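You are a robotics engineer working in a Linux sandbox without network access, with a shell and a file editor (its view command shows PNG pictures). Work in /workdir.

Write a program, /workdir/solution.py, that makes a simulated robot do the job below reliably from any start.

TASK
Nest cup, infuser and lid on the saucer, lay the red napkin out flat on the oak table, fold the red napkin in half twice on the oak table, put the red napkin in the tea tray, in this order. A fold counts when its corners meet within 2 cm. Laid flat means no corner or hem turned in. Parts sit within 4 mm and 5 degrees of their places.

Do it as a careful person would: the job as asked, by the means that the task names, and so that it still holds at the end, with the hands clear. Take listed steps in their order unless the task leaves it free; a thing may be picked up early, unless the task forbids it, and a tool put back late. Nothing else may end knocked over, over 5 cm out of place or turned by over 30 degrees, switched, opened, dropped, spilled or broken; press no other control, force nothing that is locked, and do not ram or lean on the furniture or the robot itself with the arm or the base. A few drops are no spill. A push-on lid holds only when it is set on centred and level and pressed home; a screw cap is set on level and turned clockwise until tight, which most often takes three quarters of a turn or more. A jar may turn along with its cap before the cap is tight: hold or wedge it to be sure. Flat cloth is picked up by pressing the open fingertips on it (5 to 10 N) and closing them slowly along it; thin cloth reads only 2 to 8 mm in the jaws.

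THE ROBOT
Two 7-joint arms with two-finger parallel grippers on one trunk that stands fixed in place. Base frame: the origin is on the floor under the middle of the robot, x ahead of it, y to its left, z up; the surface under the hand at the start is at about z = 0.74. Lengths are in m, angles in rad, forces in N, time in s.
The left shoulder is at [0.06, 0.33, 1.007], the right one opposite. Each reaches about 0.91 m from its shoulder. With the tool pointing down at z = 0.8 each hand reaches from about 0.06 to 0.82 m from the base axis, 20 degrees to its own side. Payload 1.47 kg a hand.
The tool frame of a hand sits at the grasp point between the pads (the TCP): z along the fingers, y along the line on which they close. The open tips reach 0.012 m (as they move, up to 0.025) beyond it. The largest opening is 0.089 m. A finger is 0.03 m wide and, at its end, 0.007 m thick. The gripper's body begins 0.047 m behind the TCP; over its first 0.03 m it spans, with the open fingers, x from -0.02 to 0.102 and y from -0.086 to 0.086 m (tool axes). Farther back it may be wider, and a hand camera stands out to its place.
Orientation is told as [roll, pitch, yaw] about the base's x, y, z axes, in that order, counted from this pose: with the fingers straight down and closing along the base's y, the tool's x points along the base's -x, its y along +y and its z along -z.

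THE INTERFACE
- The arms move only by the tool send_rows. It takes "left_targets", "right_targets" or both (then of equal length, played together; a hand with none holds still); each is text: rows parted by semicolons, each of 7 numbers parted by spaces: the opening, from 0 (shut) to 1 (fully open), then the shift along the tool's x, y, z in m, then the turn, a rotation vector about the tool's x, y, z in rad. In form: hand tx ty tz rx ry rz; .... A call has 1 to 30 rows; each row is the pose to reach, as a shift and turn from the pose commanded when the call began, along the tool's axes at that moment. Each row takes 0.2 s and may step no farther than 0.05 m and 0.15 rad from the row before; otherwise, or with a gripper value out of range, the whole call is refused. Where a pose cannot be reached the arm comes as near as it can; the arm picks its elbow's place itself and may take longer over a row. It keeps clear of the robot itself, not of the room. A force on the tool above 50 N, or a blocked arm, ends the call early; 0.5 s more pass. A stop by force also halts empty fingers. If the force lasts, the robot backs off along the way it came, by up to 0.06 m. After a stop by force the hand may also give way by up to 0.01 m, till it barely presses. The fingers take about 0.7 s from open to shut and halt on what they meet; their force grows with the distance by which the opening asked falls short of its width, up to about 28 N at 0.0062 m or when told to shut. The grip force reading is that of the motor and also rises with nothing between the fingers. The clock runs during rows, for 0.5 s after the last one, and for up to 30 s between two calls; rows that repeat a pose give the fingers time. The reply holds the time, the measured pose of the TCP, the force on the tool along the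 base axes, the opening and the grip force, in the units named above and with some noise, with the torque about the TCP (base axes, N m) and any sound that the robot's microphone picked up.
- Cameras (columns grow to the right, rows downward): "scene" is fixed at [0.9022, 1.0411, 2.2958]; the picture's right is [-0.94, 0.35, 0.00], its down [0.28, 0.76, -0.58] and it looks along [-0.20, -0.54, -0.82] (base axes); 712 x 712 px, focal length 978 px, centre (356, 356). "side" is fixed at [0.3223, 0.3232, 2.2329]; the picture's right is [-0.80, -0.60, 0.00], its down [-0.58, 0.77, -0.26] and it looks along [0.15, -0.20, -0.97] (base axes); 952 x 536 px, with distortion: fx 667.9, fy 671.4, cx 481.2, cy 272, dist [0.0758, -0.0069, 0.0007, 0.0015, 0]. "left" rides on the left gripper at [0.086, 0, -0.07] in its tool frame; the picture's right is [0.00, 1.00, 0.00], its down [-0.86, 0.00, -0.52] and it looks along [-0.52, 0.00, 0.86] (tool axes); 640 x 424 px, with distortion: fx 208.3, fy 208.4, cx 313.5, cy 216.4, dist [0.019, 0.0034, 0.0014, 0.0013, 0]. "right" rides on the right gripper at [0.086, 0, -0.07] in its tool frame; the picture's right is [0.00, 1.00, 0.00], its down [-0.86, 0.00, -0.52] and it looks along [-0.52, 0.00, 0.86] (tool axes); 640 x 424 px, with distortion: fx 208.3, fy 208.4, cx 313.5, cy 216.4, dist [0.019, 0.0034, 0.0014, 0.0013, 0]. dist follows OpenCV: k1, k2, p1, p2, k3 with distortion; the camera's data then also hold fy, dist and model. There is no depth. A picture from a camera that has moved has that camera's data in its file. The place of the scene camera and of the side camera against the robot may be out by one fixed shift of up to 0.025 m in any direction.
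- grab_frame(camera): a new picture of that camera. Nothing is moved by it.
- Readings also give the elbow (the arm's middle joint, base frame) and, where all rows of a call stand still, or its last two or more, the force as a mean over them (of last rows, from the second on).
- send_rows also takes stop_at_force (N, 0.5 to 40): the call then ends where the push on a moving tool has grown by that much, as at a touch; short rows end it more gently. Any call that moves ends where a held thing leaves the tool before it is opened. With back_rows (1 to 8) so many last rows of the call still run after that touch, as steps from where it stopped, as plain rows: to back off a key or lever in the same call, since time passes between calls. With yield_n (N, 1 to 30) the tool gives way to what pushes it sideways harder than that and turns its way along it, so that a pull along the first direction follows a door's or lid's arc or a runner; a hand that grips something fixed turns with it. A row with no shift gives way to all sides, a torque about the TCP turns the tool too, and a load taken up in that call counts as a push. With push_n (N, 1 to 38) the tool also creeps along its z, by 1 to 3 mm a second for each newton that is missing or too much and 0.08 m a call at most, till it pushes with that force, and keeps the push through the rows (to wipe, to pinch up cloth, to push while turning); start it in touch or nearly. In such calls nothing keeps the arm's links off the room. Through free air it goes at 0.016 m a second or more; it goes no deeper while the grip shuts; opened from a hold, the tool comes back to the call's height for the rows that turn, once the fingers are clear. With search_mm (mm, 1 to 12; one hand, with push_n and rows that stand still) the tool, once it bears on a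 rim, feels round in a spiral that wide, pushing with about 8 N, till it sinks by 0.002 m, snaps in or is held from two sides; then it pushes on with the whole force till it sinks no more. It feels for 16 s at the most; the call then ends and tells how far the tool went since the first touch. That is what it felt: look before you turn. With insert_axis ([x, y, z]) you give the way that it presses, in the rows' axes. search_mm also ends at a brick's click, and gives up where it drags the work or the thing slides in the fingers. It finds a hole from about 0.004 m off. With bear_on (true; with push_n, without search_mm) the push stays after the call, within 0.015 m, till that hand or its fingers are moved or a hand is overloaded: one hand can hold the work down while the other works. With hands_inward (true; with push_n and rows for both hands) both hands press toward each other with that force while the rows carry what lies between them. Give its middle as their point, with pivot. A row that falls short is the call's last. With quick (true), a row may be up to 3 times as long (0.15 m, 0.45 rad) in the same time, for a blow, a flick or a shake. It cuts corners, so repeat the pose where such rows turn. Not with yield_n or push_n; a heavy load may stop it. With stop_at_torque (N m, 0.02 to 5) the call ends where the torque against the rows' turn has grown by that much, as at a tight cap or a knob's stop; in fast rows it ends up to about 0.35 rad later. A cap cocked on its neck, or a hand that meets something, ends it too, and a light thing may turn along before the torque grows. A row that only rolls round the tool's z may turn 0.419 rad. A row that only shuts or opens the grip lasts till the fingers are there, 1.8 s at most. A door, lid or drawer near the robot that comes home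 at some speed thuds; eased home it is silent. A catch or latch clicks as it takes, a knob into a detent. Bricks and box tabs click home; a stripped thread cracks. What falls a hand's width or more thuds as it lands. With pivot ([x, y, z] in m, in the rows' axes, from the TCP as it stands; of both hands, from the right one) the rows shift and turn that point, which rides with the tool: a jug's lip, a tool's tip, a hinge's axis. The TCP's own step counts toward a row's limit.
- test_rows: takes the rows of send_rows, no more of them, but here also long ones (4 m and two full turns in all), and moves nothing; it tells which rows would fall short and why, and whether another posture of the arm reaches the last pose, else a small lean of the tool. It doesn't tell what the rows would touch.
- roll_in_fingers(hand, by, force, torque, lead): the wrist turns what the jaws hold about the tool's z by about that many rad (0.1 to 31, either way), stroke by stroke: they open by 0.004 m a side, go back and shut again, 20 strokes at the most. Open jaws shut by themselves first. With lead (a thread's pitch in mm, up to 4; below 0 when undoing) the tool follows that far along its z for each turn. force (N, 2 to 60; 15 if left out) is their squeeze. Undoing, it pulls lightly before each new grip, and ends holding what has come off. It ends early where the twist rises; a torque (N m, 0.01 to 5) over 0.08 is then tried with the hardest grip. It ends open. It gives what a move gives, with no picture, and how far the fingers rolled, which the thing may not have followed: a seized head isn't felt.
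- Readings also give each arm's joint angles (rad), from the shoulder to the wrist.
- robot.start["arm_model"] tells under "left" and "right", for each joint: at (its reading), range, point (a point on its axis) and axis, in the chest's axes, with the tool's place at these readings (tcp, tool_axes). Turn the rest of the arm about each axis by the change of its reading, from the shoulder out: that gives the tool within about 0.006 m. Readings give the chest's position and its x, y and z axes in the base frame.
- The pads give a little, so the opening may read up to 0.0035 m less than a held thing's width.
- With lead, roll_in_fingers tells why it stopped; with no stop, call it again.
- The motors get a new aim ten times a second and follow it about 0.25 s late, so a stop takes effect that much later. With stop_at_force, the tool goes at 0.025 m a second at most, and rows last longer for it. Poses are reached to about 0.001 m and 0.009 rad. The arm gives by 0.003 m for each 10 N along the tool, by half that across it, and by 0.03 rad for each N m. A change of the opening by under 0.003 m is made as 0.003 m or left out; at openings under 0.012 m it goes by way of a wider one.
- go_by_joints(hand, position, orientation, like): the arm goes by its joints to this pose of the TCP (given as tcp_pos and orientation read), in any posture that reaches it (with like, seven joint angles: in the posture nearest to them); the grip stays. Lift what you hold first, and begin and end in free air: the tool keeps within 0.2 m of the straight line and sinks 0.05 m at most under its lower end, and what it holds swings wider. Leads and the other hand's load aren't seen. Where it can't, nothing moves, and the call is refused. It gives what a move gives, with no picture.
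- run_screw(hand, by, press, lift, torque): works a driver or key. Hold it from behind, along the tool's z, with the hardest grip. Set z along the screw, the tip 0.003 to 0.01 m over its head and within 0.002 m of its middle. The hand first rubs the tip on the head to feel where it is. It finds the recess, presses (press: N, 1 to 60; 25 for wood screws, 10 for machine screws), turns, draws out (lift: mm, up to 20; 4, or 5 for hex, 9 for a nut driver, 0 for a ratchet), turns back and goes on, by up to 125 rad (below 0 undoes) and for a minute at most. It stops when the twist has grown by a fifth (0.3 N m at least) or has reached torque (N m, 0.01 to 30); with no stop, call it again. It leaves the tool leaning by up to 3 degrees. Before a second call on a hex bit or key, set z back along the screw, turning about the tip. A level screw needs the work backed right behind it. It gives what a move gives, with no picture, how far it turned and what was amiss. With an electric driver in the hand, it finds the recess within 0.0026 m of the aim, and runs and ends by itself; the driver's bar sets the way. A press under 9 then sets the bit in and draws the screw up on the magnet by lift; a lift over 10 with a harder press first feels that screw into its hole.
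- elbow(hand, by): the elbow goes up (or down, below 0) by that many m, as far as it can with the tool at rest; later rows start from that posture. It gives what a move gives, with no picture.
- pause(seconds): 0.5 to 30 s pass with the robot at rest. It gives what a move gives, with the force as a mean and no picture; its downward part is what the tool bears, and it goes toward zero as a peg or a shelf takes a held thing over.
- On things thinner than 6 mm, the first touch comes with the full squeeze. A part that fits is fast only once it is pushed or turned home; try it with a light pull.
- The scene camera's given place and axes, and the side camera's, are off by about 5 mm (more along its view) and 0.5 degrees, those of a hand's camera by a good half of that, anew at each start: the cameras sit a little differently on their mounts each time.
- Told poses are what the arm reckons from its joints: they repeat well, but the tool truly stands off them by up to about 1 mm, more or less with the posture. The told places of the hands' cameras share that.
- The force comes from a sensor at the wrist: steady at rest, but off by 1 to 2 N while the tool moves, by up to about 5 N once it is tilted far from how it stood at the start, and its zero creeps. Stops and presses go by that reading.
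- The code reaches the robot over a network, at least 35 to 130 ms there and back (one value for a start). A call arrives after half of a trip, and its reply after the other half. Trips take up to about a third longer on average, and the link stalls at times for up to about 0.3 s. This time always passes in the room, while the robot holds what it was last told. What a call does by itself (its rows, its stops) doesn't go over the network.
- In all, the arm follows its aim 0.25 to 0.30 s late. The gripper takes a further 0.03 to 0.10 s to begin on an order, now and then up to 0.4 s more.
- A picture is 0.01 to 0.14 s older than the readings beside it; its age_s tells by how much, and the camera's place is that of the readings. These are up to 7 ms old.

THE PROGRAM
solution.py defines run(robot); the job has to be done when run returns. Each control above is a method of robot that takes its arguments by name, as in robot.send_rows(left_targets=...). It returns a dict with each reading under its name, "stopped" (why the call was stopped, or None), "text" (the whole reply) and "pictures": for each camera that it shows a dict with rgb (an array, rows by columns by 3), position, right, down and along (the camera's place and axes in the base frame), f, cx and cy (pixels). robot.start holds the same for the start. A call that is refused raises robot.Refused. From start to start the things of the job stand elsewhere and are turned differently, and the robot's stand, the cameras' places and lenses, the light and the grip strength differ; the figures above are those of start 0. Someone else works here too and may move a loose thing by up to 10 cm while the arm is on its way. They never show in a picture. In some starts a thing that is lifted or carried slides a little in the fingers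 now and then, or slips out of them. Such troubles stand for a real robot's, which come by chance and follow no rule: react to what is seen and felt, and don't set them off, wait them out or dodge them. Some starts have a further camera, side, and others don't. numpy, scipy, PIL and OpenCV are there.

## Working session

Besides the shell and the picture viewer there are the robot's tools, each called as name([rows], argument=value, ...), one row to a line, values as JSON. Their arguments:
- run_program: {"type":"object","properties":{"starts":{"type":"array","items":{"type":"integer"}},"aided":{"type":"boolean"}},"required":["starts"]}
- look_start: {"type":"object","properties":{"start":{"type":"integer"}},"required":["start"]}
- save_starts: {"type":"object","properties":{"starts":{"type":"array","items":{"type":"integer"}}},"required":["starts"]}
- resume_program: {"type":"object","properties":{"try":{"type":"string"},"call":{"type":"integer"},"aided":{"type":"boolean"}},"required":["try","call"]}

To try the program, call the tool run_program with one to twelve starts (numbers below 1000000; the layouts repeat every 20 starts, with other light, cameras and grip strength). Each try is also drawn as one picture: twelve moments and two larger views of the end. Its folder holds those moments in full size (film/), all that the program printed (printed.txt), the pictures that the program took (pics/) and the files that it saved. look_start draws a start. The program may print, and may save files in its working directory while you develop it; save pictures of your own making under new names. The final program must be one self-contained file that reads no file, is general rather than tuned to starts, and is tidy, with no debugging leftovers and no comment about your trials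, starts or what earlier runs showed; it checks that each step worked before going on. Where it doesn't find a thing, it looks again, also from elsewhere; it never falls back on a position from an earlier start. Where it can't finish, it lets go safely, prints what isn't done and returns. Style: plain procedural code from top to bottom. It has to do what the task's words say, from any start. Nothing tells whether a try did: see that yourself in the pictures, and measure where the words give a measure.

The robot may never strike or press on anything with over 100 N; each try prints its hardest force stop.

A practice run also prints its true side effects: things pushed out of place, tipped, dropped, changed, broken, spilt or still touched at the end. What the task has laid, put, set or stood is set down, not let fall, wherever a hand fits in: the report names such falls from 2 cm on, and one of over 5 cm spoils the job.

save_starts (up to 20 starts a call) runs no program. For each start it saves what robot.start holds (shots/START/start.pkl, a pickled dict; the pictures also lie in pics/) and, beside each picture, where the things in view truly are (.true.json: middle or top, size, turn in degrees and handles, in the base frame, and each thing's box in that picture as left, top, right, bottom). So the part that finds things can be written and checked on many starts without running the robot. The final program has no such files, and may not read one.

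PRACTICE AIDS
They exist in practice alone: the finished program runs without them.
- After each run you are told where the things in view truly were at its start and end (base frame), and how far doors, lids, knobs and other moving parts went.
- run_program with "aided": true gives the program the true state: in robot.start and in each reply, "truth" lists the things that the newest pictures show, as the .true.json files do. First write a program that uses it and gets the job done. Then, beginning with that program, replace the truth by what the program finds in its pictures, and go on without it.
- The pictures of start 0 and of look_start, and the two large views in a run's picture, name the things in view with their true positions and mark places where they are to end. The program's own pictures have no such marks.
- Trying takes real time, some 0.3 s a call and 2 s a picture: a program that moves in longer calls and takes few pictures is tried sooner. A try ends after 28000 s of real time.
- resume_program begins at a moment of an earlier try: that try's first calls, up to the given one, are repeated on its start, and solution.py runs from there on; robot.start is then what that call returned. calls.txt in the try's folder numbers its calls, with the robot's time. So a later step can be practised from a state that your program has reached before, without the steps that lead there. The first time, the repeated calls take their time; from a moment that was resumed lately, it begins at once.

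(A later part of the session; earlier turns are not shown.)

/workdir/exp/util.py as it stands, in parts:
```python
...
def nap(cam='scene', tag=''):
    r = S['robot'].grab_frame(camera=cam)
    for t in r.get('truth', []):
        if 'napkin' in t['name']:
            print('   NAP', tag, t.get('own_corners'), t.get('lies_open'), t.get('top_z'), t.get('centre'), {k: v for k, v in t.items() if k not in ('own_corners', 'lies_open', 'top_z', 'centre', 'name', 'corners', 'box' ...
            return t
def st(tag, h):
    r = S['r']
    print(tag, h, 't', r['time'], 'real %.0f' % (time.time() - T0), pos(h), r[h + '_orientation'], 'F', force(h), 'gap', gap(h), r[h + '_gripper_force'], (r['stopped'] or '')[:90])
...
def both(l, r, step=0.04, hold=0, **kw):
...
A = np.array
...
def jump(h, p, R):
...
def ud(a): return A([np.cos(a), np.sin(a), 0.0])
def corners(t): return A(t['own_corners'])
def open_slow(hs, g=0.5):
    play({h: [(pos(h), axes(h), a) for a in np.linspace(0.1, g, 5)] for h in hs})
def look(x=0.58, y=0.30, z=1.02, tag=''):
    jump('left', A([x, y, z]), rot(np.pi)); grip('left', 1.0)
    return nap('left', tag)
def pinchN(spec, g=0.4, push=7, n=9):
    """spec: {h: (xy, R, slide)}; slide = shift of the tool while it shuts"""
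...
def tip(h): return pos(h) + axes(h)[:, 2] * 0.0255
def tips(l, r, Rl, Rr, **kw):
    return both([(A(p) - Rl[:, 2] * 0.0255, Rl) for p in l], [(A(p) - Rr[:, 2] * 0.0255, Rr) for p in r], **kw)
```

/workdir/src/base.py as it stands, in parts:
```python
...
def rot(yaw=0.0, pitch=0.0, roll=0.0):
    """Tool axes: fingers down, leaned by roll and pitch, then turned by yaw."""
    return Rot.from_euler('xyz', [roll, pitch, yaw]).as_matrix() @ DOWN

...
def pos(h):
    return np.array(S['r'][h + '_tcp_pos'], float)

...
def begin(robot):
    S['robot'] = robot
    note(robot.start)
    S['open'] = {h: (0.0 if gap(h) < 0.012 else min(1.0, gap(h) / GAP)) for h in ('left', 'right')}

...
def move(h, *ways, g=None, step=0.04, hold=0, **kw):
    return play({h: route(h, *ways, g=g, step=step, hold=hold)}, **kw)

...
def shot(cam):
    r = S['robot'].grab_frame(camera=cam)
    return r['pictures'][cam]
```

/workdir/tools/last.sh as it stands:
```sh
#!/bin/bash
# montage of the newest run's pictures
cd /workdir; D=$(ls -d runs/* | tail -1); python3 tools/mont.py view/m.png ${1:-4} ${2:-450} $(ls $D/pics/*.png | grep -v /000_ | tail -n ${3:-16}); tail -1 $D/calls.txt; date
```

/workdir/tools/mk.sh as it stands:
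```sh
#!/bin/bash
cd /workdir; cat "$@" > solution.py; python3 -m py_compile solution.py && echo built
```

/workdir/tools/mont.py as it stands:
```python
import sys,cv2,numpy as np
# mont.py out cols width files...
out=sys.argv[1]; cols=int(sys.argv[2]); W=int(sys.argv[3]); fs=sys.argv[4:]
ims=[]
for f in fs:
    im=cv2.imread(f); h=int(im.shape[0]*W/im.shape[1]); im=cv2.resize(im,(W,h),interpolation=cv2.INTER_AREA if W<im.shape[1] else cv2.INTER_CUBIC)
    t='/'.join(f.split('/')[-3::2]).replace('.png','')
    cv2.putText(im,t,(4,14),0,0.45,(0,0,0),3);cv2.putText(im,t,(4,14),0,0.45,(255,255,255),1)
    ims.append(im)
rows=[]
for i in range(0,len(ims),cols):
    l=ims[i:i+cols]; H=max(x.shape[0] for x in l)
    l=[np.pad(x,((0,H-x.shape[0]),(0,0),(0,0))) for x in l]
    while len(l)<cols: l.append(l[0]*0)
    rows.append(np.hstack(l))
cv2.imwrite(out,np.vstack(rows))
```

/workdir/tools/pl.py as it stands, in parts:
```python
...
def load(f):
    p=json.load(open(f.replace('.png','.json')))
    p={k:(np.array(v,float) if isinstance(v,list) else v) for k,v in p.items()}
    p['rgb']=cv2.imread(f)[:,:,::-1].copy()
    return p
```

View /workdir/view/m.png

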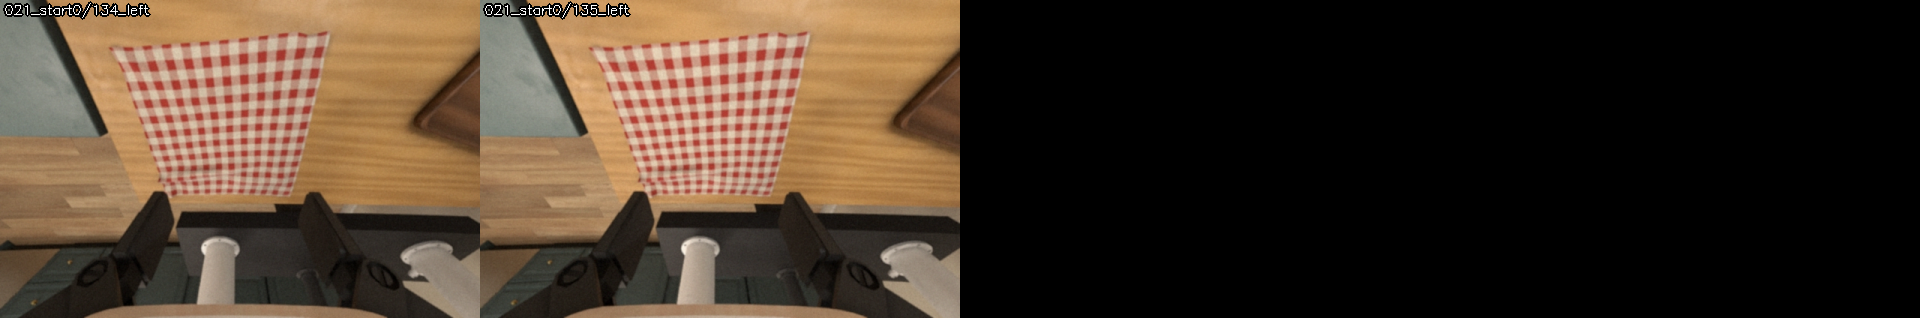

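```bash
cd /workdir; cat > exp/f7.py <<'EOF'
def run(robot):
    begin(robot)
    C = corners(nap('left'))
    g = 0.4; ins = 0.021
    xl = C[3] + ins * ud(-0.785); xr = C[2] + ins * ud(0.785)
    Rl = rot(2.356); Rr = rot(-2.356)
    jump('left', A([xl[0], xl[1], 0.84]), Rl)
    jump('right', A([xr[0], xr[1], 0.84]), Rr)
    pinchN({'left': (xl, Rl, [0, 0, 0]), 'right': (xr, Rr, [0, 0, 0])}, g=g)
    C = corners(nap('left'))
    print('w', np.linalg.norm(tip('left') - tip('right')))
    yl, yr = 0.42, 0.138
    def go(ps, **kw): tips([[x, yl, z] for x, z in ps], [[x, yr, z] for x, z in ps], Rl, Rr, **kw)
    go([(0.31, 0.80), (0.31, 0.95), (0.30, 1.085)], step=0.025, hold=4)
    st('up', 'left'); st('up', 'right'); nap('scene')
    go([(0.33, 1.06), (0.52, 0.92)], step=0.025)
    st('half', 'left'); st('half', 'right'); nap('scene'); shot('right')
    C = corners(nap('left'))
    tl = C[0] + 0.021 * ud(-0.785); tr = C[1] + 0.021 * ud(0.785)
    tl[2] = tr[2] = 0.747
    a, b = tip('left'), tip('right')
    tips([a + [-0.06, 0, -0.04], tl + [0.03, 0, 0.04], tl], [b + [-0.06, 0, -0.04], tr + [0.03, 0, 0.04], tr], Rl, Rr, step=0.02)
    st('end', 'left'); st('end', 'right'); nap('left'); shot('right')
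    open_slow(('left', 'right'), 0.6); nap('left'); shot('right')
    both([pos('left') + [0, 0, 0.07]], [pos('right') + [0.0, 0, 0.07]])
    jump('right', A([0.40, -0.12, 0.95]), rot(np.pi))
    look(0.46, 0.28, 0.93)
EOF
tools/mk.sh src/base.py exp/util.py exp/f7.py
```

```text
built
```

resume_program(try="015_start0", call=101, aided=true)

```text
start 0: the program ran to its end; ended at 207 s after 26 calls; force stops 0; side effects: none; picture: runs/022_start0/film.png
truly, at the start (base frame, m): green cup middle [0.584, -0.339, 0.783], turned -108.0 degrees; steel infuser middle [0.48, -0.305, 0.777], turned -108.0 degrees; green lid middle [0.563, -0.227, 0.761], turned -108.0 degrees; red napkin middle [0.708, 0.429, 0.758], its own corners [[0.748, 0.464, 0.741], [0.803, 0.397, 0.744], [0.682, 0.284, 0.741], [0.596, 0.501, 0.741]], 32% lying open; oak table top [0.674, -0.085, 0.74], turned 90.0 degrees; tea tray top [0.538, -0.303, 0.746], turned 72.0 degrees; tea tray middle [0.538, -0.303, 0.751], turned 72.0 degrees; saucer middle [0.49, -0.453, 0.752], turned -108.0 degrees
truly, at the end (base frame, m): green cup middle [0.584, -0.339, 0.783], turned -108.0 degrees; steel infuser middle [0.48, -0.305, 0.777], turned -108.0 degrees; green lid middle [0.563, -0.227, 0.761], turned -108.0 degrees; red napkin middle [0.463, 0.265, 0.747], its own corners [[0.349, 0.405, 0.741], [0.464, 0.092, 0.741], [0.463, 0.092, 0.747], [0.348, 0.398, 0.741]], 39% lying open; oak table top [0.674, -0.085, 0.74], turned 90.0 degrees; tea tray top [0.538, -0.303, 0.746], turned 72.0 degrees; tea tray middle [0.538, -0.303, 0.751], turned 72.0 degrees; saucer middle [0.49, -0.453, 0.752], turned -108.0 degrees
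 z 0.7655) left t 170.4 real 6 [0.3088 0.4401 0.766 ] [-0.002, 0.0, 2.356] F [-0.3  0.3  1.4] gap 0.0361 0.4 stopped in row 5 (left hand): the force on the tool changed by as much as was asked; the c
touch (exp z 0.7655) right t 172.0 real 9 [0.3089 0.1545 0.7659] [0.002, -0.002, -2.354] F [-0.1  0.   1.1] gap 0.0361 0.6 stopped in row 5 (right hand): the force on the tool changed by as much as was asked; the 
pinched left t 175.5 real 15 [0.3093 0.4406 0.7659] [-0.005, 0.003, 2.356] F [ 0.5 -1.3  2.9] gap 0.0016 20.5 
pinched right t 183.3 real 29 [0.3092 0.1563 0.7657] [0.003, 0.005, -2.354] F [-0.6  0.   9.1] gap 0.0021 15.7 
   NAP  [[0.609, 0.472, 0.747], [0.615, 0.138, 0.741], [0.295, 0.141, 0.749], [0.296, 0.454, 0.755]] 0.89 0.76 [0.452, 0.302, 0.742] {}
w 0.28370045788696746
up left t 188.7 real 41 [0.3011 0.42   1.1076] [0.005, -0.002, 2.356] F [ 0.  -1.  -0.4] gap 0.0016 20.2 
up right t 188.7 real 41 [0.3012 0.1376 1.1058] [0.0, -0.007, -2.354] F [-0.3  1.2 -0.1] gap 0.0021 15.1 
   NAP  [[0.317, 0.413, 0.768], [0.327, 0.092, 0.824], [0.287, 0.123, 1.089], [0.287, 0.434, 1.097]] 0.13 1.097 [0.32, 0.271, 0.951] {}
half left t 192.0 real 49 [0.5202 0.4205 0.946 ] [-0.002, 0.0, 2.356] F [-0.5 -1.1  0. ] gap 0.0016 20.1 
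half right t 192.0 real 49 [0.5194 0.1373 0.9451] [-0.005, 0.0, -2.362] F [-0.1  1.5  0. ] gap 0.0021 15.6 
   NAP  [[0.35, 0.405, 0.741], [0.464, 0.093, 0.745], [0.505, 0.123, 0.929], [0.507, 0.434, 0.934]] 0.46 0.934 [0.499, 0.274, 0.813] {}
   NAP  [[0.35, 0.405, 0.741], [0.464, 0.093, 0.745], [0.505, 0.123, 0.929], [0.506, 0.434, 0.934]] 0.46 0.935 [0.499, 0.274, 0.813] {}
end left t 195.7 real 61 [0.3649 0.3871 0.7736] [0.002, 0.009, 2.351] F [ 3.9 -8.7  0. ] gap 0.0016 19.8 
end right t 195.7 real 61 [0.4748 0.1138 0.7738] [-0.009, 0.009, -2.341] F [-4.3  9.1  0.4] gap 0.0021 16.0 
   NAP  [[0.348, 0.405, 0.741], [0.464, 0.094, 0.745], [0.46, 0.099, 0.757], [0.348, 0.404, 0.76]] 0.39 0.779 [0.462, 0.265, 0.749] {}
   NAP  [[0.349, 0.406, 0.741], [0.464, 0.092, 0.741], [0.466, 0.091, 0.741], [0.348, 0.398, 0.741]] 0.39 0.779 [0.463, 0.265, 0.747] {}
jump right took 1.9 [0.52, -0.218, 0.03, 2.323, 0.009, 1.031, 0.552] [0.0489, -0.335, 1.3042] [ 0.0001 -0.0004  0.0002] None
jump left took 2.0 [0.134, -0.173, -0.01, 2.34, 0.002, 0.979, 0.124] [0.061, 0.33, 1.3052] [ 0.0003 -0.0002 -0.0003] None
   NAP  [[0.349, 0.405, 0.741], [0.464, 0.092, 0.741], [0.463, 0.092, 0.747], [0.348, 0.398, 0.741]] 0.39 0.779 [0.463, 0.265, 0.747] {}
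```

```bash
cd /workdir; tools/last.sh 4 480 9
```

```text
127 206.7 s grab_frame
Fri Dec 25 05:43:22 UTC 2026
```

View /workdir/view/m.png

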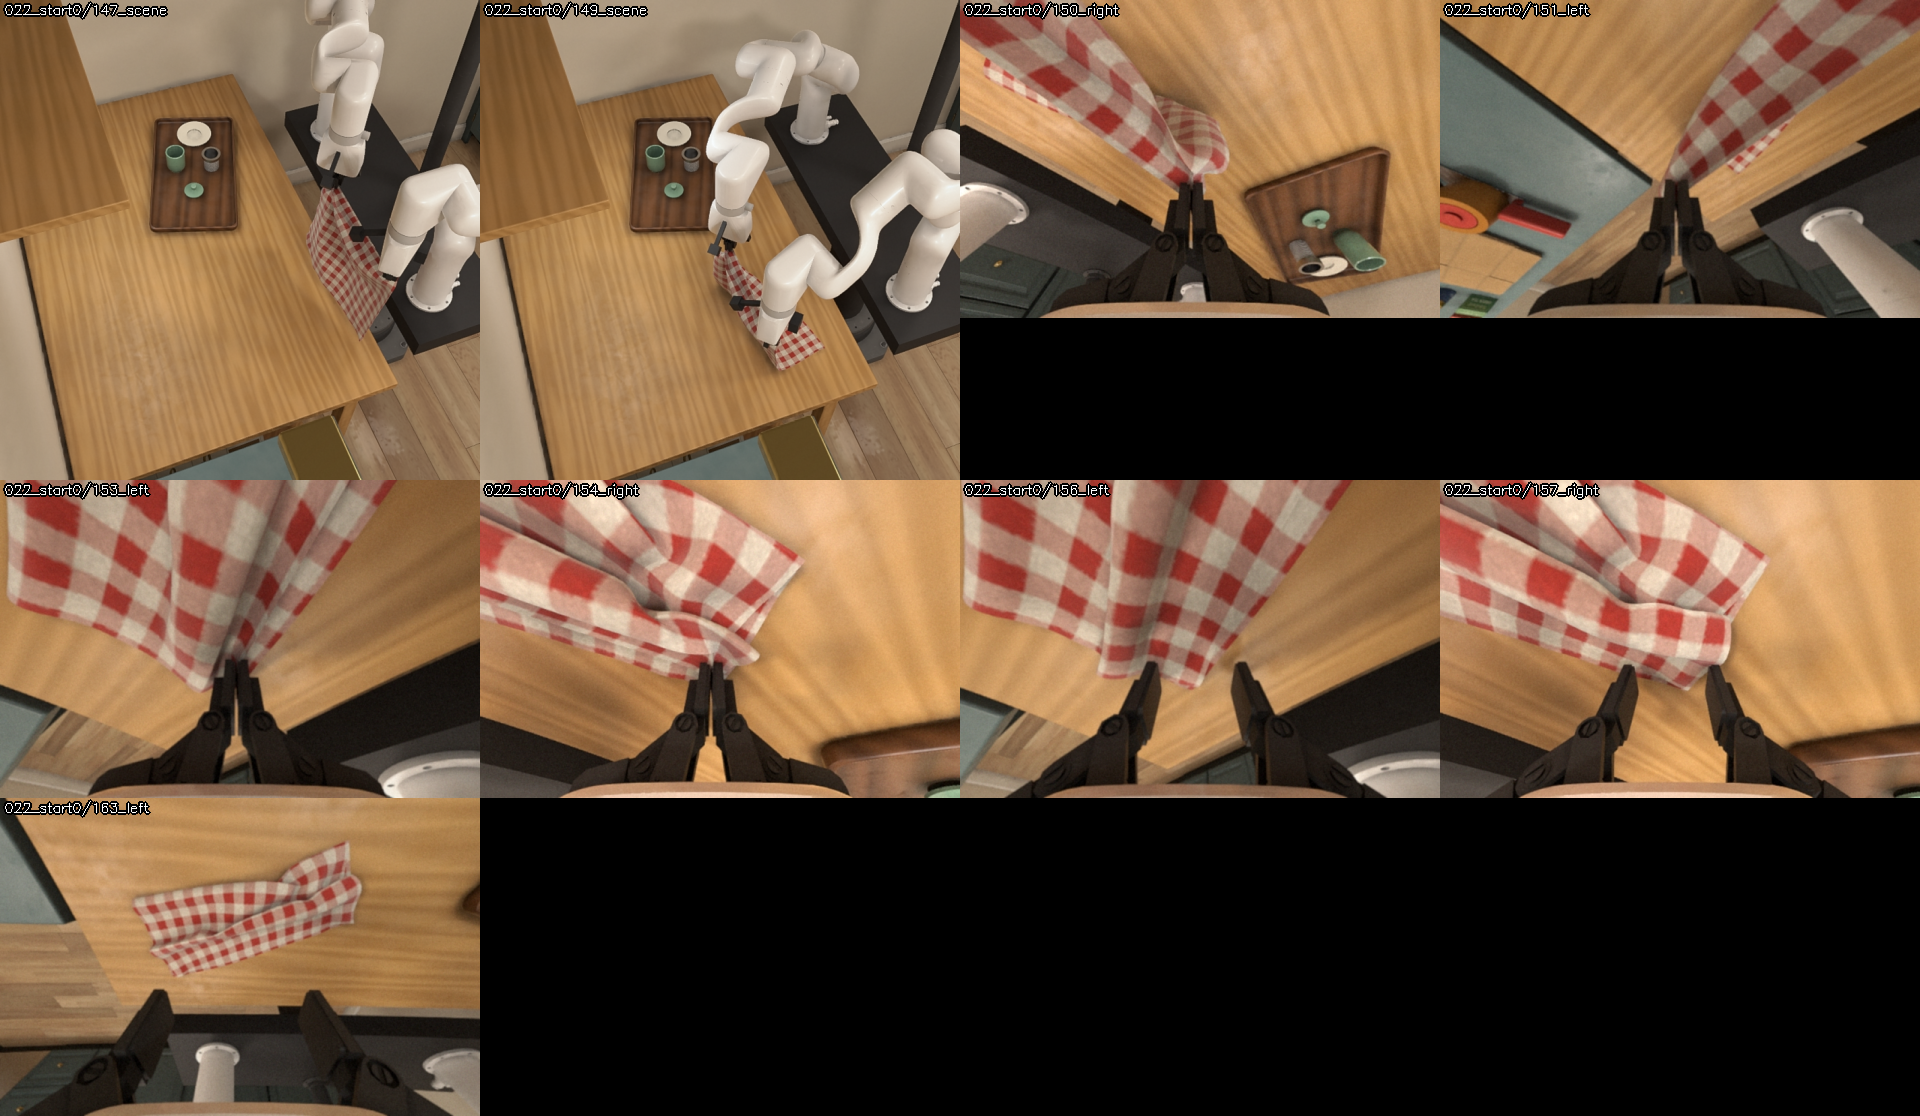

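```bash
cd /workdir; cat > exp/f8.py <<'EOF'
def run(robot):
    begin(robot)
    C = corners(nap('left'))
    g = 0.4
    xl = (C[3] + C[0]) / 2 + [0, -0.017, 0]; xr = (C[2] + C[1]) / 2 + [0, 0.017, 0]
    Rl = rot(-np.pi / 2); Rr = rot(-np.pi / 2)
    jump('left', A([xl[0], xl[1], 0.84]), Rl)
    jump('right', A([xr[0], xr[1], 0.84]), Rr)
    pinchN({'left': (xl, Rl, [0, 0, 0]), 'right': (xr, Rr, [0, 0, 0])}, g=g)
    C = corners(nap('left')); shot('right')
    w = np.linalg.norm(tip('left') - tip('right')); print('w', w)
    yr = 0.14; yl = yr + w
    def go(ps, **kw): tips([[x, yl, z] for x, z in ps], [[x, yr, z] for x, z in ps], Rl, Rr, **kw)
    go([(0.45, 0.80), (0.44, 0.92), (0.30, 0.92)], step=0.025, hold=4)
    st('up', 'left'); st('up', 'right'); nap('scene')
    go([(0.33, 0.90), (0.47, 0.78), (0.51, 0.748)], step=0.02)
    st('end', 'left'); st('end', 'right'); nap('left'); shot('right')
    open_slow(('left', 'right'), 0.5); nap('left'); shot('right')
    both([pos('left') + [0, 0, 0.07]], [pos('right') + [0.0, 0, 0.07]])
    jump('right', A([0.40, -0.12, 0.95]), rot(np.pi))
    look(0.46, 0.28, 0.93)
EOF
tools/mk.sh src/base.py exp/util.py exp/f8.py
```

```text
built
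```

resume_program(try="015_start0", call=101, aided=true)

```text
start 0: the program ran to its end; ended at 198 s after 23 calls; force stops 0; side effects: none; picture: runs/023_start0/film.png
truly, at the start (base frame, m): green cup middle [0.584, -0.339, 0.783], turned -108.0 degrees; steel infuser middle [0.48, -0.305, 0.777], turned -108.0 degrees; green lid middle [0.563, -0.227, 0.761], turned -108.0 degrees; red napkin middle [0.708, 0.429, 0.758], its own corners [[0.748, 0.464, 0.741], [0.803, 0.397, 0.744], [0.682, 0.284, 0.741], [0.596, 0.501, 0.741]], 32% lying open; oak table top [0.674, -0.085, 0.74], turned 90.0 degrees; tea tray top [0.538, -0.303, 0.746], turned 72.0 degrees; tea tray middle [0.538, -0.303, 0.751], turned 72.0 degrees; saucer middle [0.49, -0.453, 0.752], turned -108.0 degrees
truly, at the end (base frame, m): green cup middle [0.584, -0.339, 0.783], turned -108.0 degrees; steel infuser middle [0.48, -0.305, 0.777], turned -108.0 degrees; green lid middle [0.563, -0.227, 0.761], turned -108.0 degrees; red napkin middle [0.439, 0.283, 0.742], its own corners [[0.364, 0.453, 0.741], [0.362, 0.116, 0.741], [0.36, 0.12, 0.742], [0.362, 0.444, 0.741]], 49% lying open; oak table top [0.674, -0.085, 0.74], turned 90.0 degrees; tea tray top [0.538, -0.303, 0.746], turned 72.0 degrees; tea tray middle [0.538, -0.303, 0.751], turned 72.0 degrees; saucer middle [0.49, -0.453, 0.752], turned -108.0 degrees
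   NAP  [[0.604, 0.475, 0.747], [0.625, 0.142, 0.741], [0.294, 0.139, 0.741], [0.293, 0.455, 0.741]] 0.95 0.755 [0.454, 0.301, 0.742] {}
jump left took 2.3 [-0.152, -0.002, -0.145, 2.449, 0.005, 0.698, 1.276] [0.11, 0.345, 1.3] [-0.0004  0.0002 -0.0004] None
jump right took 2.2 [0.873, 0.674, 0.016, 1.459, -0.01, 1.011, -0.681] [0.2031, -0.158, 1.2031] [-0.0003  0.0008 -0.0002] None
touch (exp z 0.7655) left t 170.5 real 6 [0.4491 0.4478 0.7661] [0.002, 0.005, -1.573] F [-0.1  0.   0.3] gap 0.0361 0.1 stopped in row 5 (left hand): the force on the tool changed by as much as was asked; the c
touch (exp z 0.7655) right t 172.0 real 9 [0.4597 0.1575 0.766 ] [-0.002, 0.0, -1.573] F [-0.3 -0.1  0.8] gap 0.0361 0.2 stopped in row 5 (right hand): the force on the tool changed by as much as was asked; the 
pinched left t 175.1 real 15 [0.4506 0.4476 0.7662] [0.005, 0.0, -1.573] F [-1.7 -1.   8.1] gap 0.0021 17.8 
pinched right t 179.0 real 23 [0.46   0.1594 0.7658] [0.007, 0.007, -1.569] F [-0.7  0.4  6.8] gap 0.0021 16.6 
   NAP  [[0.598, 0.477, 0.744], [0.61, 0.142, 0.741], [0.312, 0.134, 0.741], [0.304, 0.465, 0.741]] 0.89 0.757 [0.455, 0.303, 0.742] {}
w 0.2881711648241021
up left t 183.6 real 35 [0.2993 0.4274 0.9425] [-0.002, 0.003, -1.573] F [ 0.2 -0.1 -0.4] gap 0.0021 17.6 
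up right t 183.6 real 35 [0.3012 0.1402 0.9419] [-0.007, -0.009, -1.569] F [-0.1  0.2  0.4] gap 0.0021 17.0 
   NAP  [[0.29, 0.453, 0.769], [0.3, 0.118, 0.768], [0.299, 0.119, 0.767], [0.288, 0.439, 0.772]] 0.09 0.932 [0.302, 0.283, 0.843] {}
end left t 187.5 real 50 [0.5098 0.4289 0.7724] [-0.005, 0.003, -1.566] F [-0.2  0.  -0.1] gap 0.0021 18.2 
end right t 187.5 real 50 [0.5093 0.1386 0.7733] [-0.005, 0.0, -1.578] F [-0.4  0.   0.2] gap 0.0021 16.7 
   NAP  [[0.364, 0.453, 0.741], [0.362, 0.116, 0.741], [0.361, 0.12, 0.742], [0.363, 0.445, 0.741]] 0.48 0.764 [0.439, 0.283, 0.742] {}
   NAP  [[0.364, 0.453, 0.741], [0.362, 0.116, 0.741], [0.36, 0.12, 0.742], [0.362, 0.445, 0.741]] 0.48 0.758 [0.438, 0.283, 0.742] {}
jump right took 2.3 [0.565, -0.213, -0.012, 2.32, 0.002, 1.037, 0.552] [0.0509, -0.3361, 1.304] [-0.0004  0.0006  0.    ] None
jump left took 2.2 [0.07, -0.18, 0.054, 2.344, 0.009, 0.972, 0.113] [0.059, 0.3269, 1.3052] [ 0.0004 -0.0005  0.0006] None
   NAP  [[0.364, 0.453, 0.741], [0.362, 0.116, 0.741], [0.36, 0.12, 0.742], [0.362, 0.444, 0.741]] 0.49 0.758 [0.439, 0.283, 0.742] {}
```

```bash
cd /workdir; tools/last.sh 4 480 8
```

```text
124 197.6 s grab_frame
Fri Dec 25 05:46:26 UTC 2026
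```

View /workdir/view/m.png

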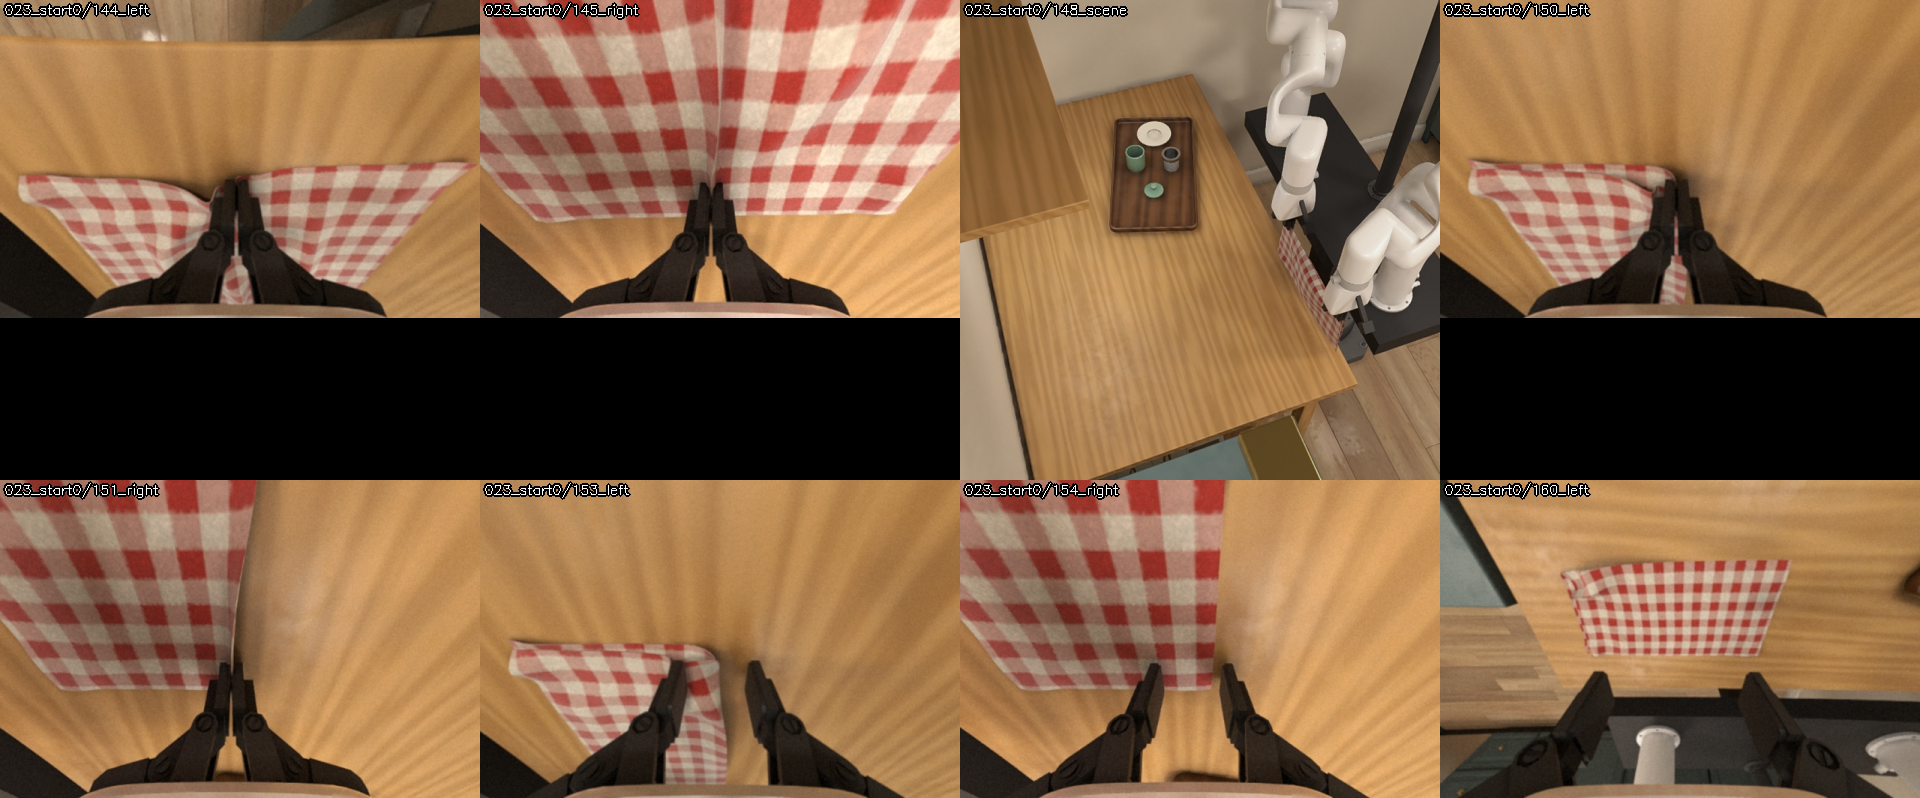

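```bash
cd /workdir; cat > exp/f9.py <<'EOF'
def run(robot):
    begin(robot)
    C = corners(nap('left'))
    g = 0.45; h = 'left'
    x = A([0.443, C[:, 1].mean()])
    R = rot(np.pi)
    move(h, A([x[0], x[1], 0.84]))
    pinchN({h: (x, R, [0, 0, 0])}, g=g)
    C = corners(nap('left'))
    move(h, pos(h) + [0, 0, 0.05], pos(h) + [0, 0.0, 0.18], pos(h) + [0, 0.10, 0.18], step=0.025, hold=3)
    st('up', h); nap('scene'); shot('right')
    p = pos(h)
    move(h, p + [0, -0.03, -0.02], p + [0, -0.17, -0.14], p + [0, -0.21, -0.172], step=0.02)
    st('end', h); nap('left')
    open_slow((h,), 0.5); nap('left')
    move(h, pos(h) + [0, 0, 0.07])
    look(0.46, 0.25, 0.90)
EOF
tools/mk.sh src/base.py exp/util.py exp/f9.py
```

```text
built
```

resume_program(try="023_start0", call=124, aided=true)

```text
start 0: the program ran to its end; ended at 225 s after 17 calls; force stops 0; side effects: none; picture: runs/024_start0/film.png
truly, at the start (base frame, m): green cup middle [0.584, -0.339, 0.783], turned -108.0 degrees; steel infuser middle [0.48, -0.305, 0.777], turned -108.0 degrees; green lid middle [0.563, -0.227, 0.761], turned -108.0 degrees; red napkin middle [0.708, 0.429, 0.758], its own corners [[0.748, 0.464, 0.741], [0.803, 0.397, 0.744], [0.682, 0.284, 0.741], [0.596, 0.501, 0.741]], 32% lying open; oak table top [0.674, -0.085, 0.74], turned 90.0 degrees; tea tray top [0.538, -0.303, 0.746], turned 72.0 degrees; tea tray middle [0.538, -0.303, 0.751], turned 72.0 degrees; saucer middle [0.49, -0.453, 0.752], turned -108.0 degrees
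truly, at the end (base frame, m): green cup middle [0.584, -0.339, 0.783], turned -108.0 degrees; steel infuser middle [0.48, -0.305, 0.777], turned -108.0 degrees; green lid middle [0.563, -0.227, 0.761], turned -108.0 degrees; red napkin middle [0.447, 0.271, 0.749], its own corners [[0.487, 0.426, 0.741], [0.421, 0.243, 0.741], [0.364, 0.313, 0.742], [0.348, 0.308, 0.743]], 33% lying open; oak table top [0.674, -0.085, 0.74], turned 90.0 degrees; tea tray top [0.538, -0.303, 0.746], turned 72.0 degrees; tea tray middle [0.538, -0.303, 0.751], turned 72.0 degrees; saucer middle [0.49, -0.453, 0.752], turned -108.0 degrees
   NAP  [[0.364, 0.453, 0.741], [0.362, 0.116, 0.741], [0.36, 0.12, 0.742], [0.362, 0.444, 0.741]] 0.49 0.758 [0.439, 0.283, 0.742] {}
touch (exp z 0.7655) left t 201.6 real 70 [0.443  0.2837 0.766 ] [0.002, -0.005, -3.142] F [0.1 0.3 0.7] gap 0.0396 0.1 stopped in row 5 (left hand): the force on the tool changed by as much as was asked; the c
pinched left t 206.1 real 82 [0.4443 0.2831 0.7661] [-0.002, -0.002, -3.138] F [0.1 1.2 7.7] gap 0.0021 18.7 
   NAP  [[0.367, 0.447, 0.741], [0.366, 0.122, 0.741], [0.366, 0.136, 0.742], [0.364, 0.428, 0.741]] 0.47 0.762 [0.441, 0.284, 0.743] {}
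up left t 210.1 real 94 [0.4432 0.384  0.9427] [-0.002, -0.007, -3.138] F [-0.2 -0.3 -0.5] gap 0.0021 18.8 
   NAP  [[0.437, 0.443, 0.741], [0.423, 0.269, 0.75], [0.375, 0.367, 0.766], [0.383, 0.427, 0.771]] 0.18 0.933 [0.446, 0.372, 0.815] {}
end left t 213.9 real 109 [0.4437 0.1729 0.7713] [0.0, 0.0, -3.138] F [-0.1  0.5  0.1] gap 0.0021 18.7 
   NAP  [[0.488, 0.423, 0.741], [0.421, 0.243, 0.741], [0.365, 0.313, 0.742], [0.351, 0.307, 0.746]] 0.32 0.77 [0.446, 0.269, 0.749] {}
   NAP  [[0.487, 0.426, 0.741], [0.421, 0.243, 0.741], [0.364, 0.313, 0.742], [0.348, 0.309, 0.743]] 0.33 0.77 [0.447, 0.272, 0.749] {}
jump left took 1.1 [0.115, -0.117, 0.08, 2.375, 0.016, 0.881, 0.188] [0.077, 0.3239, 1.3041] [0.0002 0.0001 0.0001] None
   NAP  [[0.487, 0.426, 0.741], [0.421, 0.243, 0.741], [0.364, 0.313, 0.742], [0.348, 0.308, 0.743]] 0.33 0.769 [0.447, 0.271, 0.749] {}
```

```bash
cd /workdir; tools/last.sh 3 600 6
```

```text
141 225.0 s grab_frame
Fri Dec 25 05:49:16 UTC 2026
```

View /workdir/view/m.png

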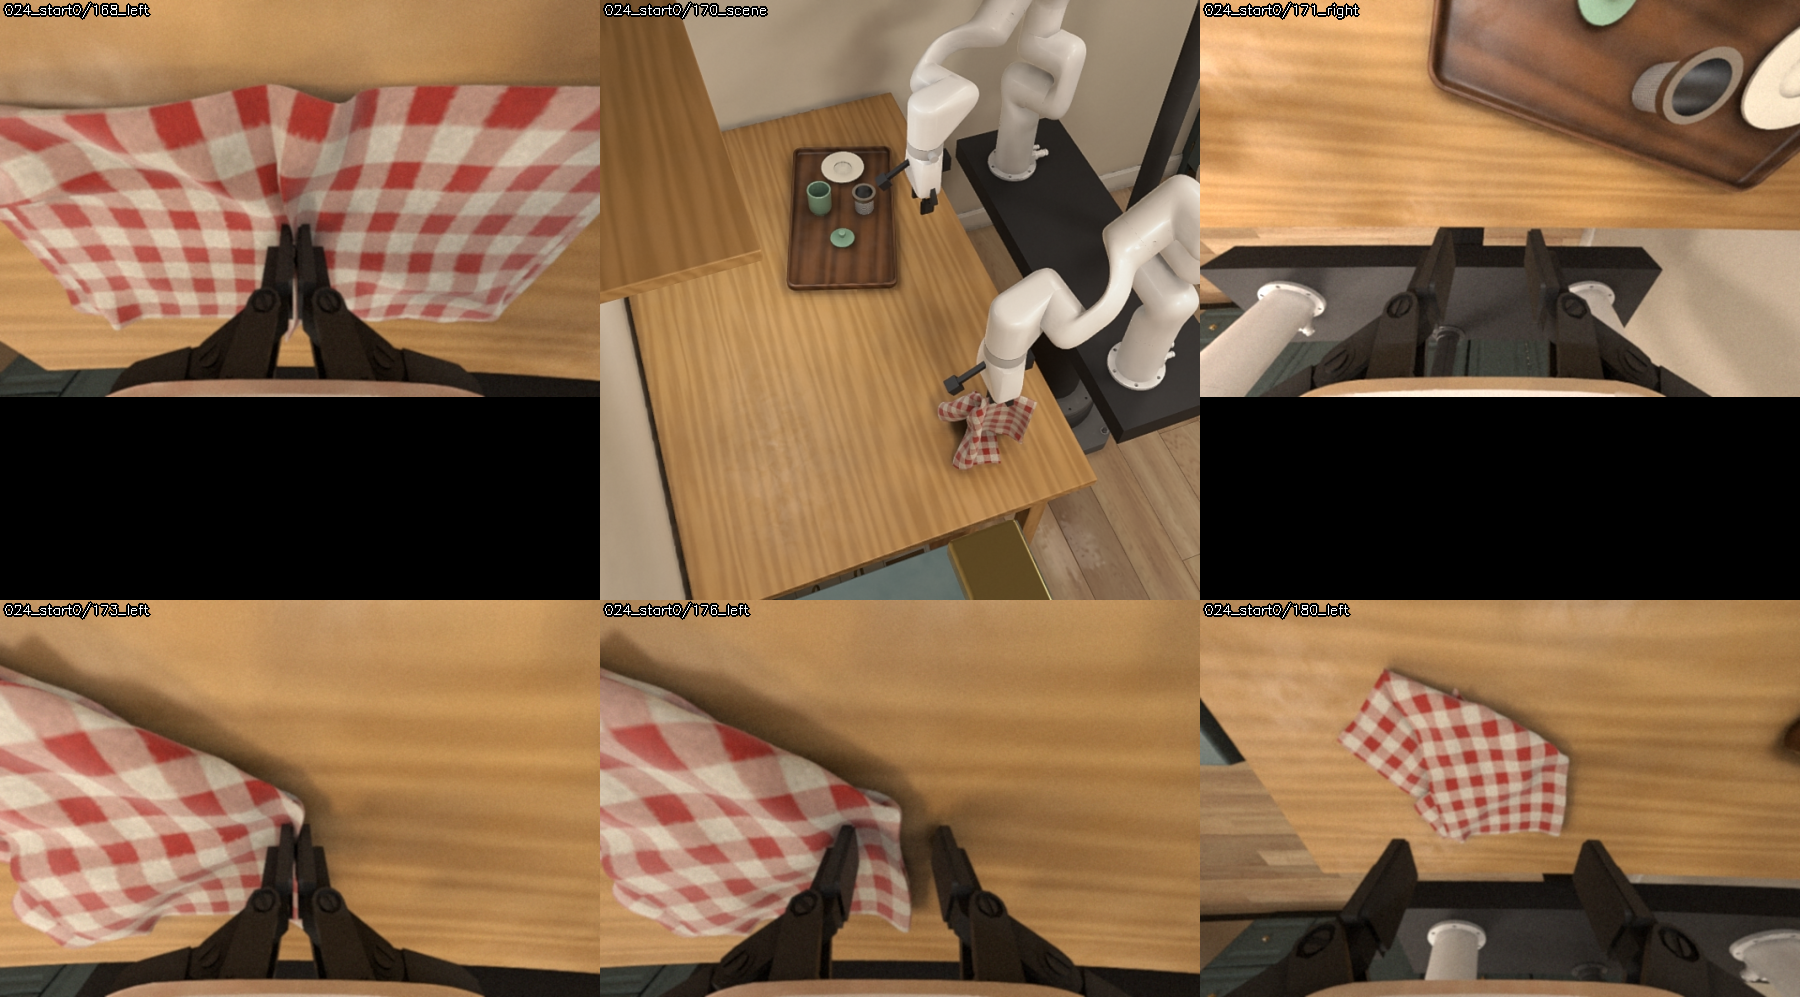

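```bash
cd /workdir; cat > exp/g1.py <<'EOF'
def run(robot):
    begin(robot)
    C = corners(nap('left'))
    for h, y, push in (('left', 0.38, 14), ('right', 0.19, 26)):
        R = rot(np.pi); x = A([0.378, y])
        jump(h, A([x[0], x[1], 0.84]), R)
        pinchN({h: (x, R, [0, 0, 0])}, g=0.45, push=push)
        D = corners(nap(h)); print(np.round((D - C) * 1000).tolist()); C = D
        move(h, pos(h) + [0, 0, 0.06], step=0.02); st('up', h)
        D = corners(nap(h)); print(np.round((D - C) * 1000).tolist())
        move(h, pos(h) - [0, 0, 0.055], step=0.02); open_slow((h,)); move(h, pos(h) + [0, 0.06 if h == 'left' else -0.05, 0.15])
        C = corners(nap(h))
EOF
tools/mk.sh src/base.py exp/util.py exp/g1.py
```

```text
built
```

resume_program(try="023_start0", call=124, aided=true)

```text
start 0: the program ran to its end; ended at 235 s after 23 calls; force stops 1, the hardest at 50 N; side effects: none; picture: runs/025_start0/film.png
truly, at the start (base frame, m): green cup middle [0.584, -0.339, 0.783], turned -108.0 degrees; steel infuser middle [0.48, -0.305, 0.777], turned -108.0 degrees; green lid middle [0.563, -0.227, 0.761], turned -108.0 degrees; red napkin middle [0.708, 0.429, 0.758], its own corners [[0.748, 0.464, 0.741], [0.803, 0.397, 0.744], [0.682, 0.284, 0.741], [0.596, 0.501, 0.741]], 32% lying open; oak table top [0.674, -0.085, 0.74], turned 90.0 degrees; tea tray top [0.538, -0.303, 0.746], turned 72.0 degrees; tea tray middle [0.538, -0.303, 0.751], turned 72.0 degrees; saucer middle [0.49, -0.453, 0.752], turned -108.0 degrees
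truly, at the end (base frame, m): green cup middle [0.584, -0.339, 0.783], turned -108.0 degrees; steel infuser middle [0.48, -0.305, 0.777], turned -108.0 degrees; green lid middle [0.563, -0.227, 0.761], turned -108.0 degrees; red napkin middle [0.421, 0.293, 0.743], its own corners [[0.34, 0.451, 0.743], [0.339, 0.135, 0.741], [0.346, 0.143, 0.743], [0.37, 0.437, 0.741]], 48% lying open; oak table top [0.674, -0.085, 0.74], turned 90.0 degrees; tea tray top [0.538, -0.303, 0.746], turned 72.0 degrees
   NAP  [[0.364, 0.453, 0.741], [0.362, 0.116, 0.741], [0.36, 0.12, 0.742], [0.362, 0.444, 0.741]] 0.49 0.758 [0.439, 0.283, 0.742] {}
jump left took 1.4 [-0.145, -0.283, -0.014, 2.74, -0.003, 0.681, -0.157] [0.029, 0.326, 1.3032] [ 0.0001  0.0004 -0.0001] None
touch (exp z 0.7655) left t 201.7 real 9 [0.3789 0.3804 0.7663] [0.0, -0.002, -3.14] F [-0.2 -0.1  0.9] gap 0.0396 0.0 stopped in row 5 (left hand): the force on the tool changed by as much as was asked; the c
pinched left t 209.5 real 44 [0.3813 0.3803 0.7666] [-0.004, 0.0, -3.14] F [ 0.5  0.8 10.5] gap 0.0028 7.9 
   NAP  [[0.356, 0.412, 0.765], [0.356, 0.129, 0.741], [0.355, 0.133, 0.742], [0.36, 0.409, 0.755]] 0.47 0.77 [0.434, 0.291, 0.742] {}
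[[-8.0, -41.0, 24.0], [-6.0, 13.0, 0.0], [-5.0, 13.0, 0.0], [-2.0, -35.0, 14.0]]
up left t 211.3 real 53 [0.3774 0.3798 0.8194] [-0.002, -0.007, -3.141] F [-0.2 -0.1 -0.3] gap 0.0028 8.4 
   NAP  [[0.335, 0.404, 0.758], [0.351, 0.139, 0.741], [0.35, 0.142, 0.742], [0.365, 0.41, 0.766]] 0.45 0.81 [0.426, 0.297, 0.752] {}
[[-21.0, -8.0, -7.0], [-5.0, 10.0, 0.0], [-5.0, 9.0, 0.0], [5.0, 1.0, 11.0]]
   NAP  [[0.342, 0.445, 0.744], [0.351, 0.139, 0.741], [0.35, 0.143, 0.743], [0.376, 0.436, 0.741]] 0.48 0.768 [0.429, 0.299, 0.743] {}
jump right took 2.6 [1.005, 0.595, 0.019, 1.585, -0.017, 0.96, 1.03] [0.17, -0.1539, 1.22] [ 0.0006 -0.0004  0.001 ] None
touch (exp z 0.7655) right t 223.8 real 89 [0.3781 0.1902 0.7662] [0.002, -0.005, -3.14] F [-0.2  0.8  1.2] gap 0.0405 0.2 stopped in row 4 (right hand): the force on the tool changed by as much as was asked; the 
pinched right t 227.2 real 103 [0.3826 0.1954 0.7663] [-0.012, 0.006, 3.137] F [ 0.1 -2.3 25.3] gap 0.0021 27.7 
   NAP  [[0.341, 0.451, 0.743], [0.361, 0.159, 0.741], [0.356, 0.173, 0.754], [0.374, 0.438, 0.741]] 0.46 0.769 [0.425, 0.299, 0.743] {}
[[-1.0, 6.0, -1.0], [10.0, 20.0, 0.0], [6.0, 30.0, 11.0], [-2.0, 2.0, 0.0]]
up right t 228.8 real 111 [0.378  0.1908 0.807 ] [0.005, -0.002, 3.138] F [-0.7  0.   0. ] gap 0.0021 27.3 
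   NAP  [[0.34, 0.451, 0.743], [0.338, 0.15, 0.744], [0.346, 0.177, 0.757], [0.37, 0.437, 0.741]] 0.47 0.8 [0.421, 0.293, 0.748] {}
[[-1.0, 0.0, 0.0], [-23.0, -9.0, 3.0], [-10.0, 4.0, 3.0], [-4.0, -1.0, 0.0]]
   NAP  [[0.34, 0.451, 0.743], [0.339, 0.135, 0.741], [0.346, 0.143, 0.743], [0.37, 0.437, 0.741]] 0.48 0.768 [0.421, 0.293, 0.743] {}
```

```bash
cd /workdir; sed -i 's/pinchN({h: (x, R, \[0, 0, 0\])}, g=g)/pinchN({h: (x, R, [0, 0, 0])}, g=g, push=14)/' exp/f9.py; tools/mk.sh src/base.py exp/util.py exp/f9.py
cat > tools/layouts.py <<'EOF'
import json,cv2,numpy as np,glob
def lay(n):
    d={}
    for f in glob.glob(f'/workdir/shots/{n}/pics/*.true.json'):
        for t in json.load(open(f))['things']:
            if t['name']=='tea tray' and 'top' in t: continue
            d[t['name']]=t
    return d
if __name__=='__main__':
    ims=[]
    for n in range(20):
        d=lay(n); im=np.full((270,400,3),255,np.uint8)
        P=lambda x,y:(int((0.65-y)*260),int((1.0-x)*260))
        def rect(c,s,yaw,col):
            a=np.radians(yaw);u=np.array([np.cos(a),np.sin(a)]);v=np.array([-u[1],u[0]])
            q=[np.array(c[:2])+u*s[0]/2*i+v*s[1]/2*j for i,j in((1,1),(1,-1),(-1,-1),(-1,1))]
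            cv2.polylines(im,[np.array([P(*p) for p in q])],True,col,1); return np.array(q)
        t=d['oak table'];T=rect(t['top'],t['size'],t['yaw'],(0,120,200))
        t=d['tea tray'];q=rect(t['centre'],t['size'],t['yaw'],(0,0,0))
        for k,c in(('saucer',(150,150,150)),('green cup',(0,160,0)),('steel infuser',(200,0,0)),('green lid',(0,220,120))):
            if k in d: cv2.circle(im,P(*d[k]['centre'][:2]),int(d[k]['size'][0]*130),c,2)
        if 'red napkin' in d: cv2.polylines(im,[np.array([P(*p[:2]) for p in d['red napkin']['corners']])],True,(0,0,255),1)
        for y in(.33,-.33): cv2.circle(im,P(.06,y),5,(0,0,0),-1);cv2.circle(im,P(.06,y),int(.72*260),(210,210,210),1)
        cv2.putText(im,'%d L%.2f N%.2f t%.2f'%(n,T[:,1].max(),T[:,0].min(),q[:,1].max()),(100,262),0,0.45,(0,0,0),1)
        ims.append(im)
    cv2.imwrite('/workdir/view/lay.png',np.vstack([np.hstack(ims[i:i+5]) for i in range(0,20,5)]))
EOF
python3 tools/layouts.py
```

```text
builtTraceback (most recent call last):
  File "/workdir/tools/layouts.py", line 19, in <module>
    t=d['tea tray'];q=rect(t['centre'],t['size'],t['yaw'],(0,0,0))
      ~^^^^^^^^^^^^
KeyError: 'tea tray'
```

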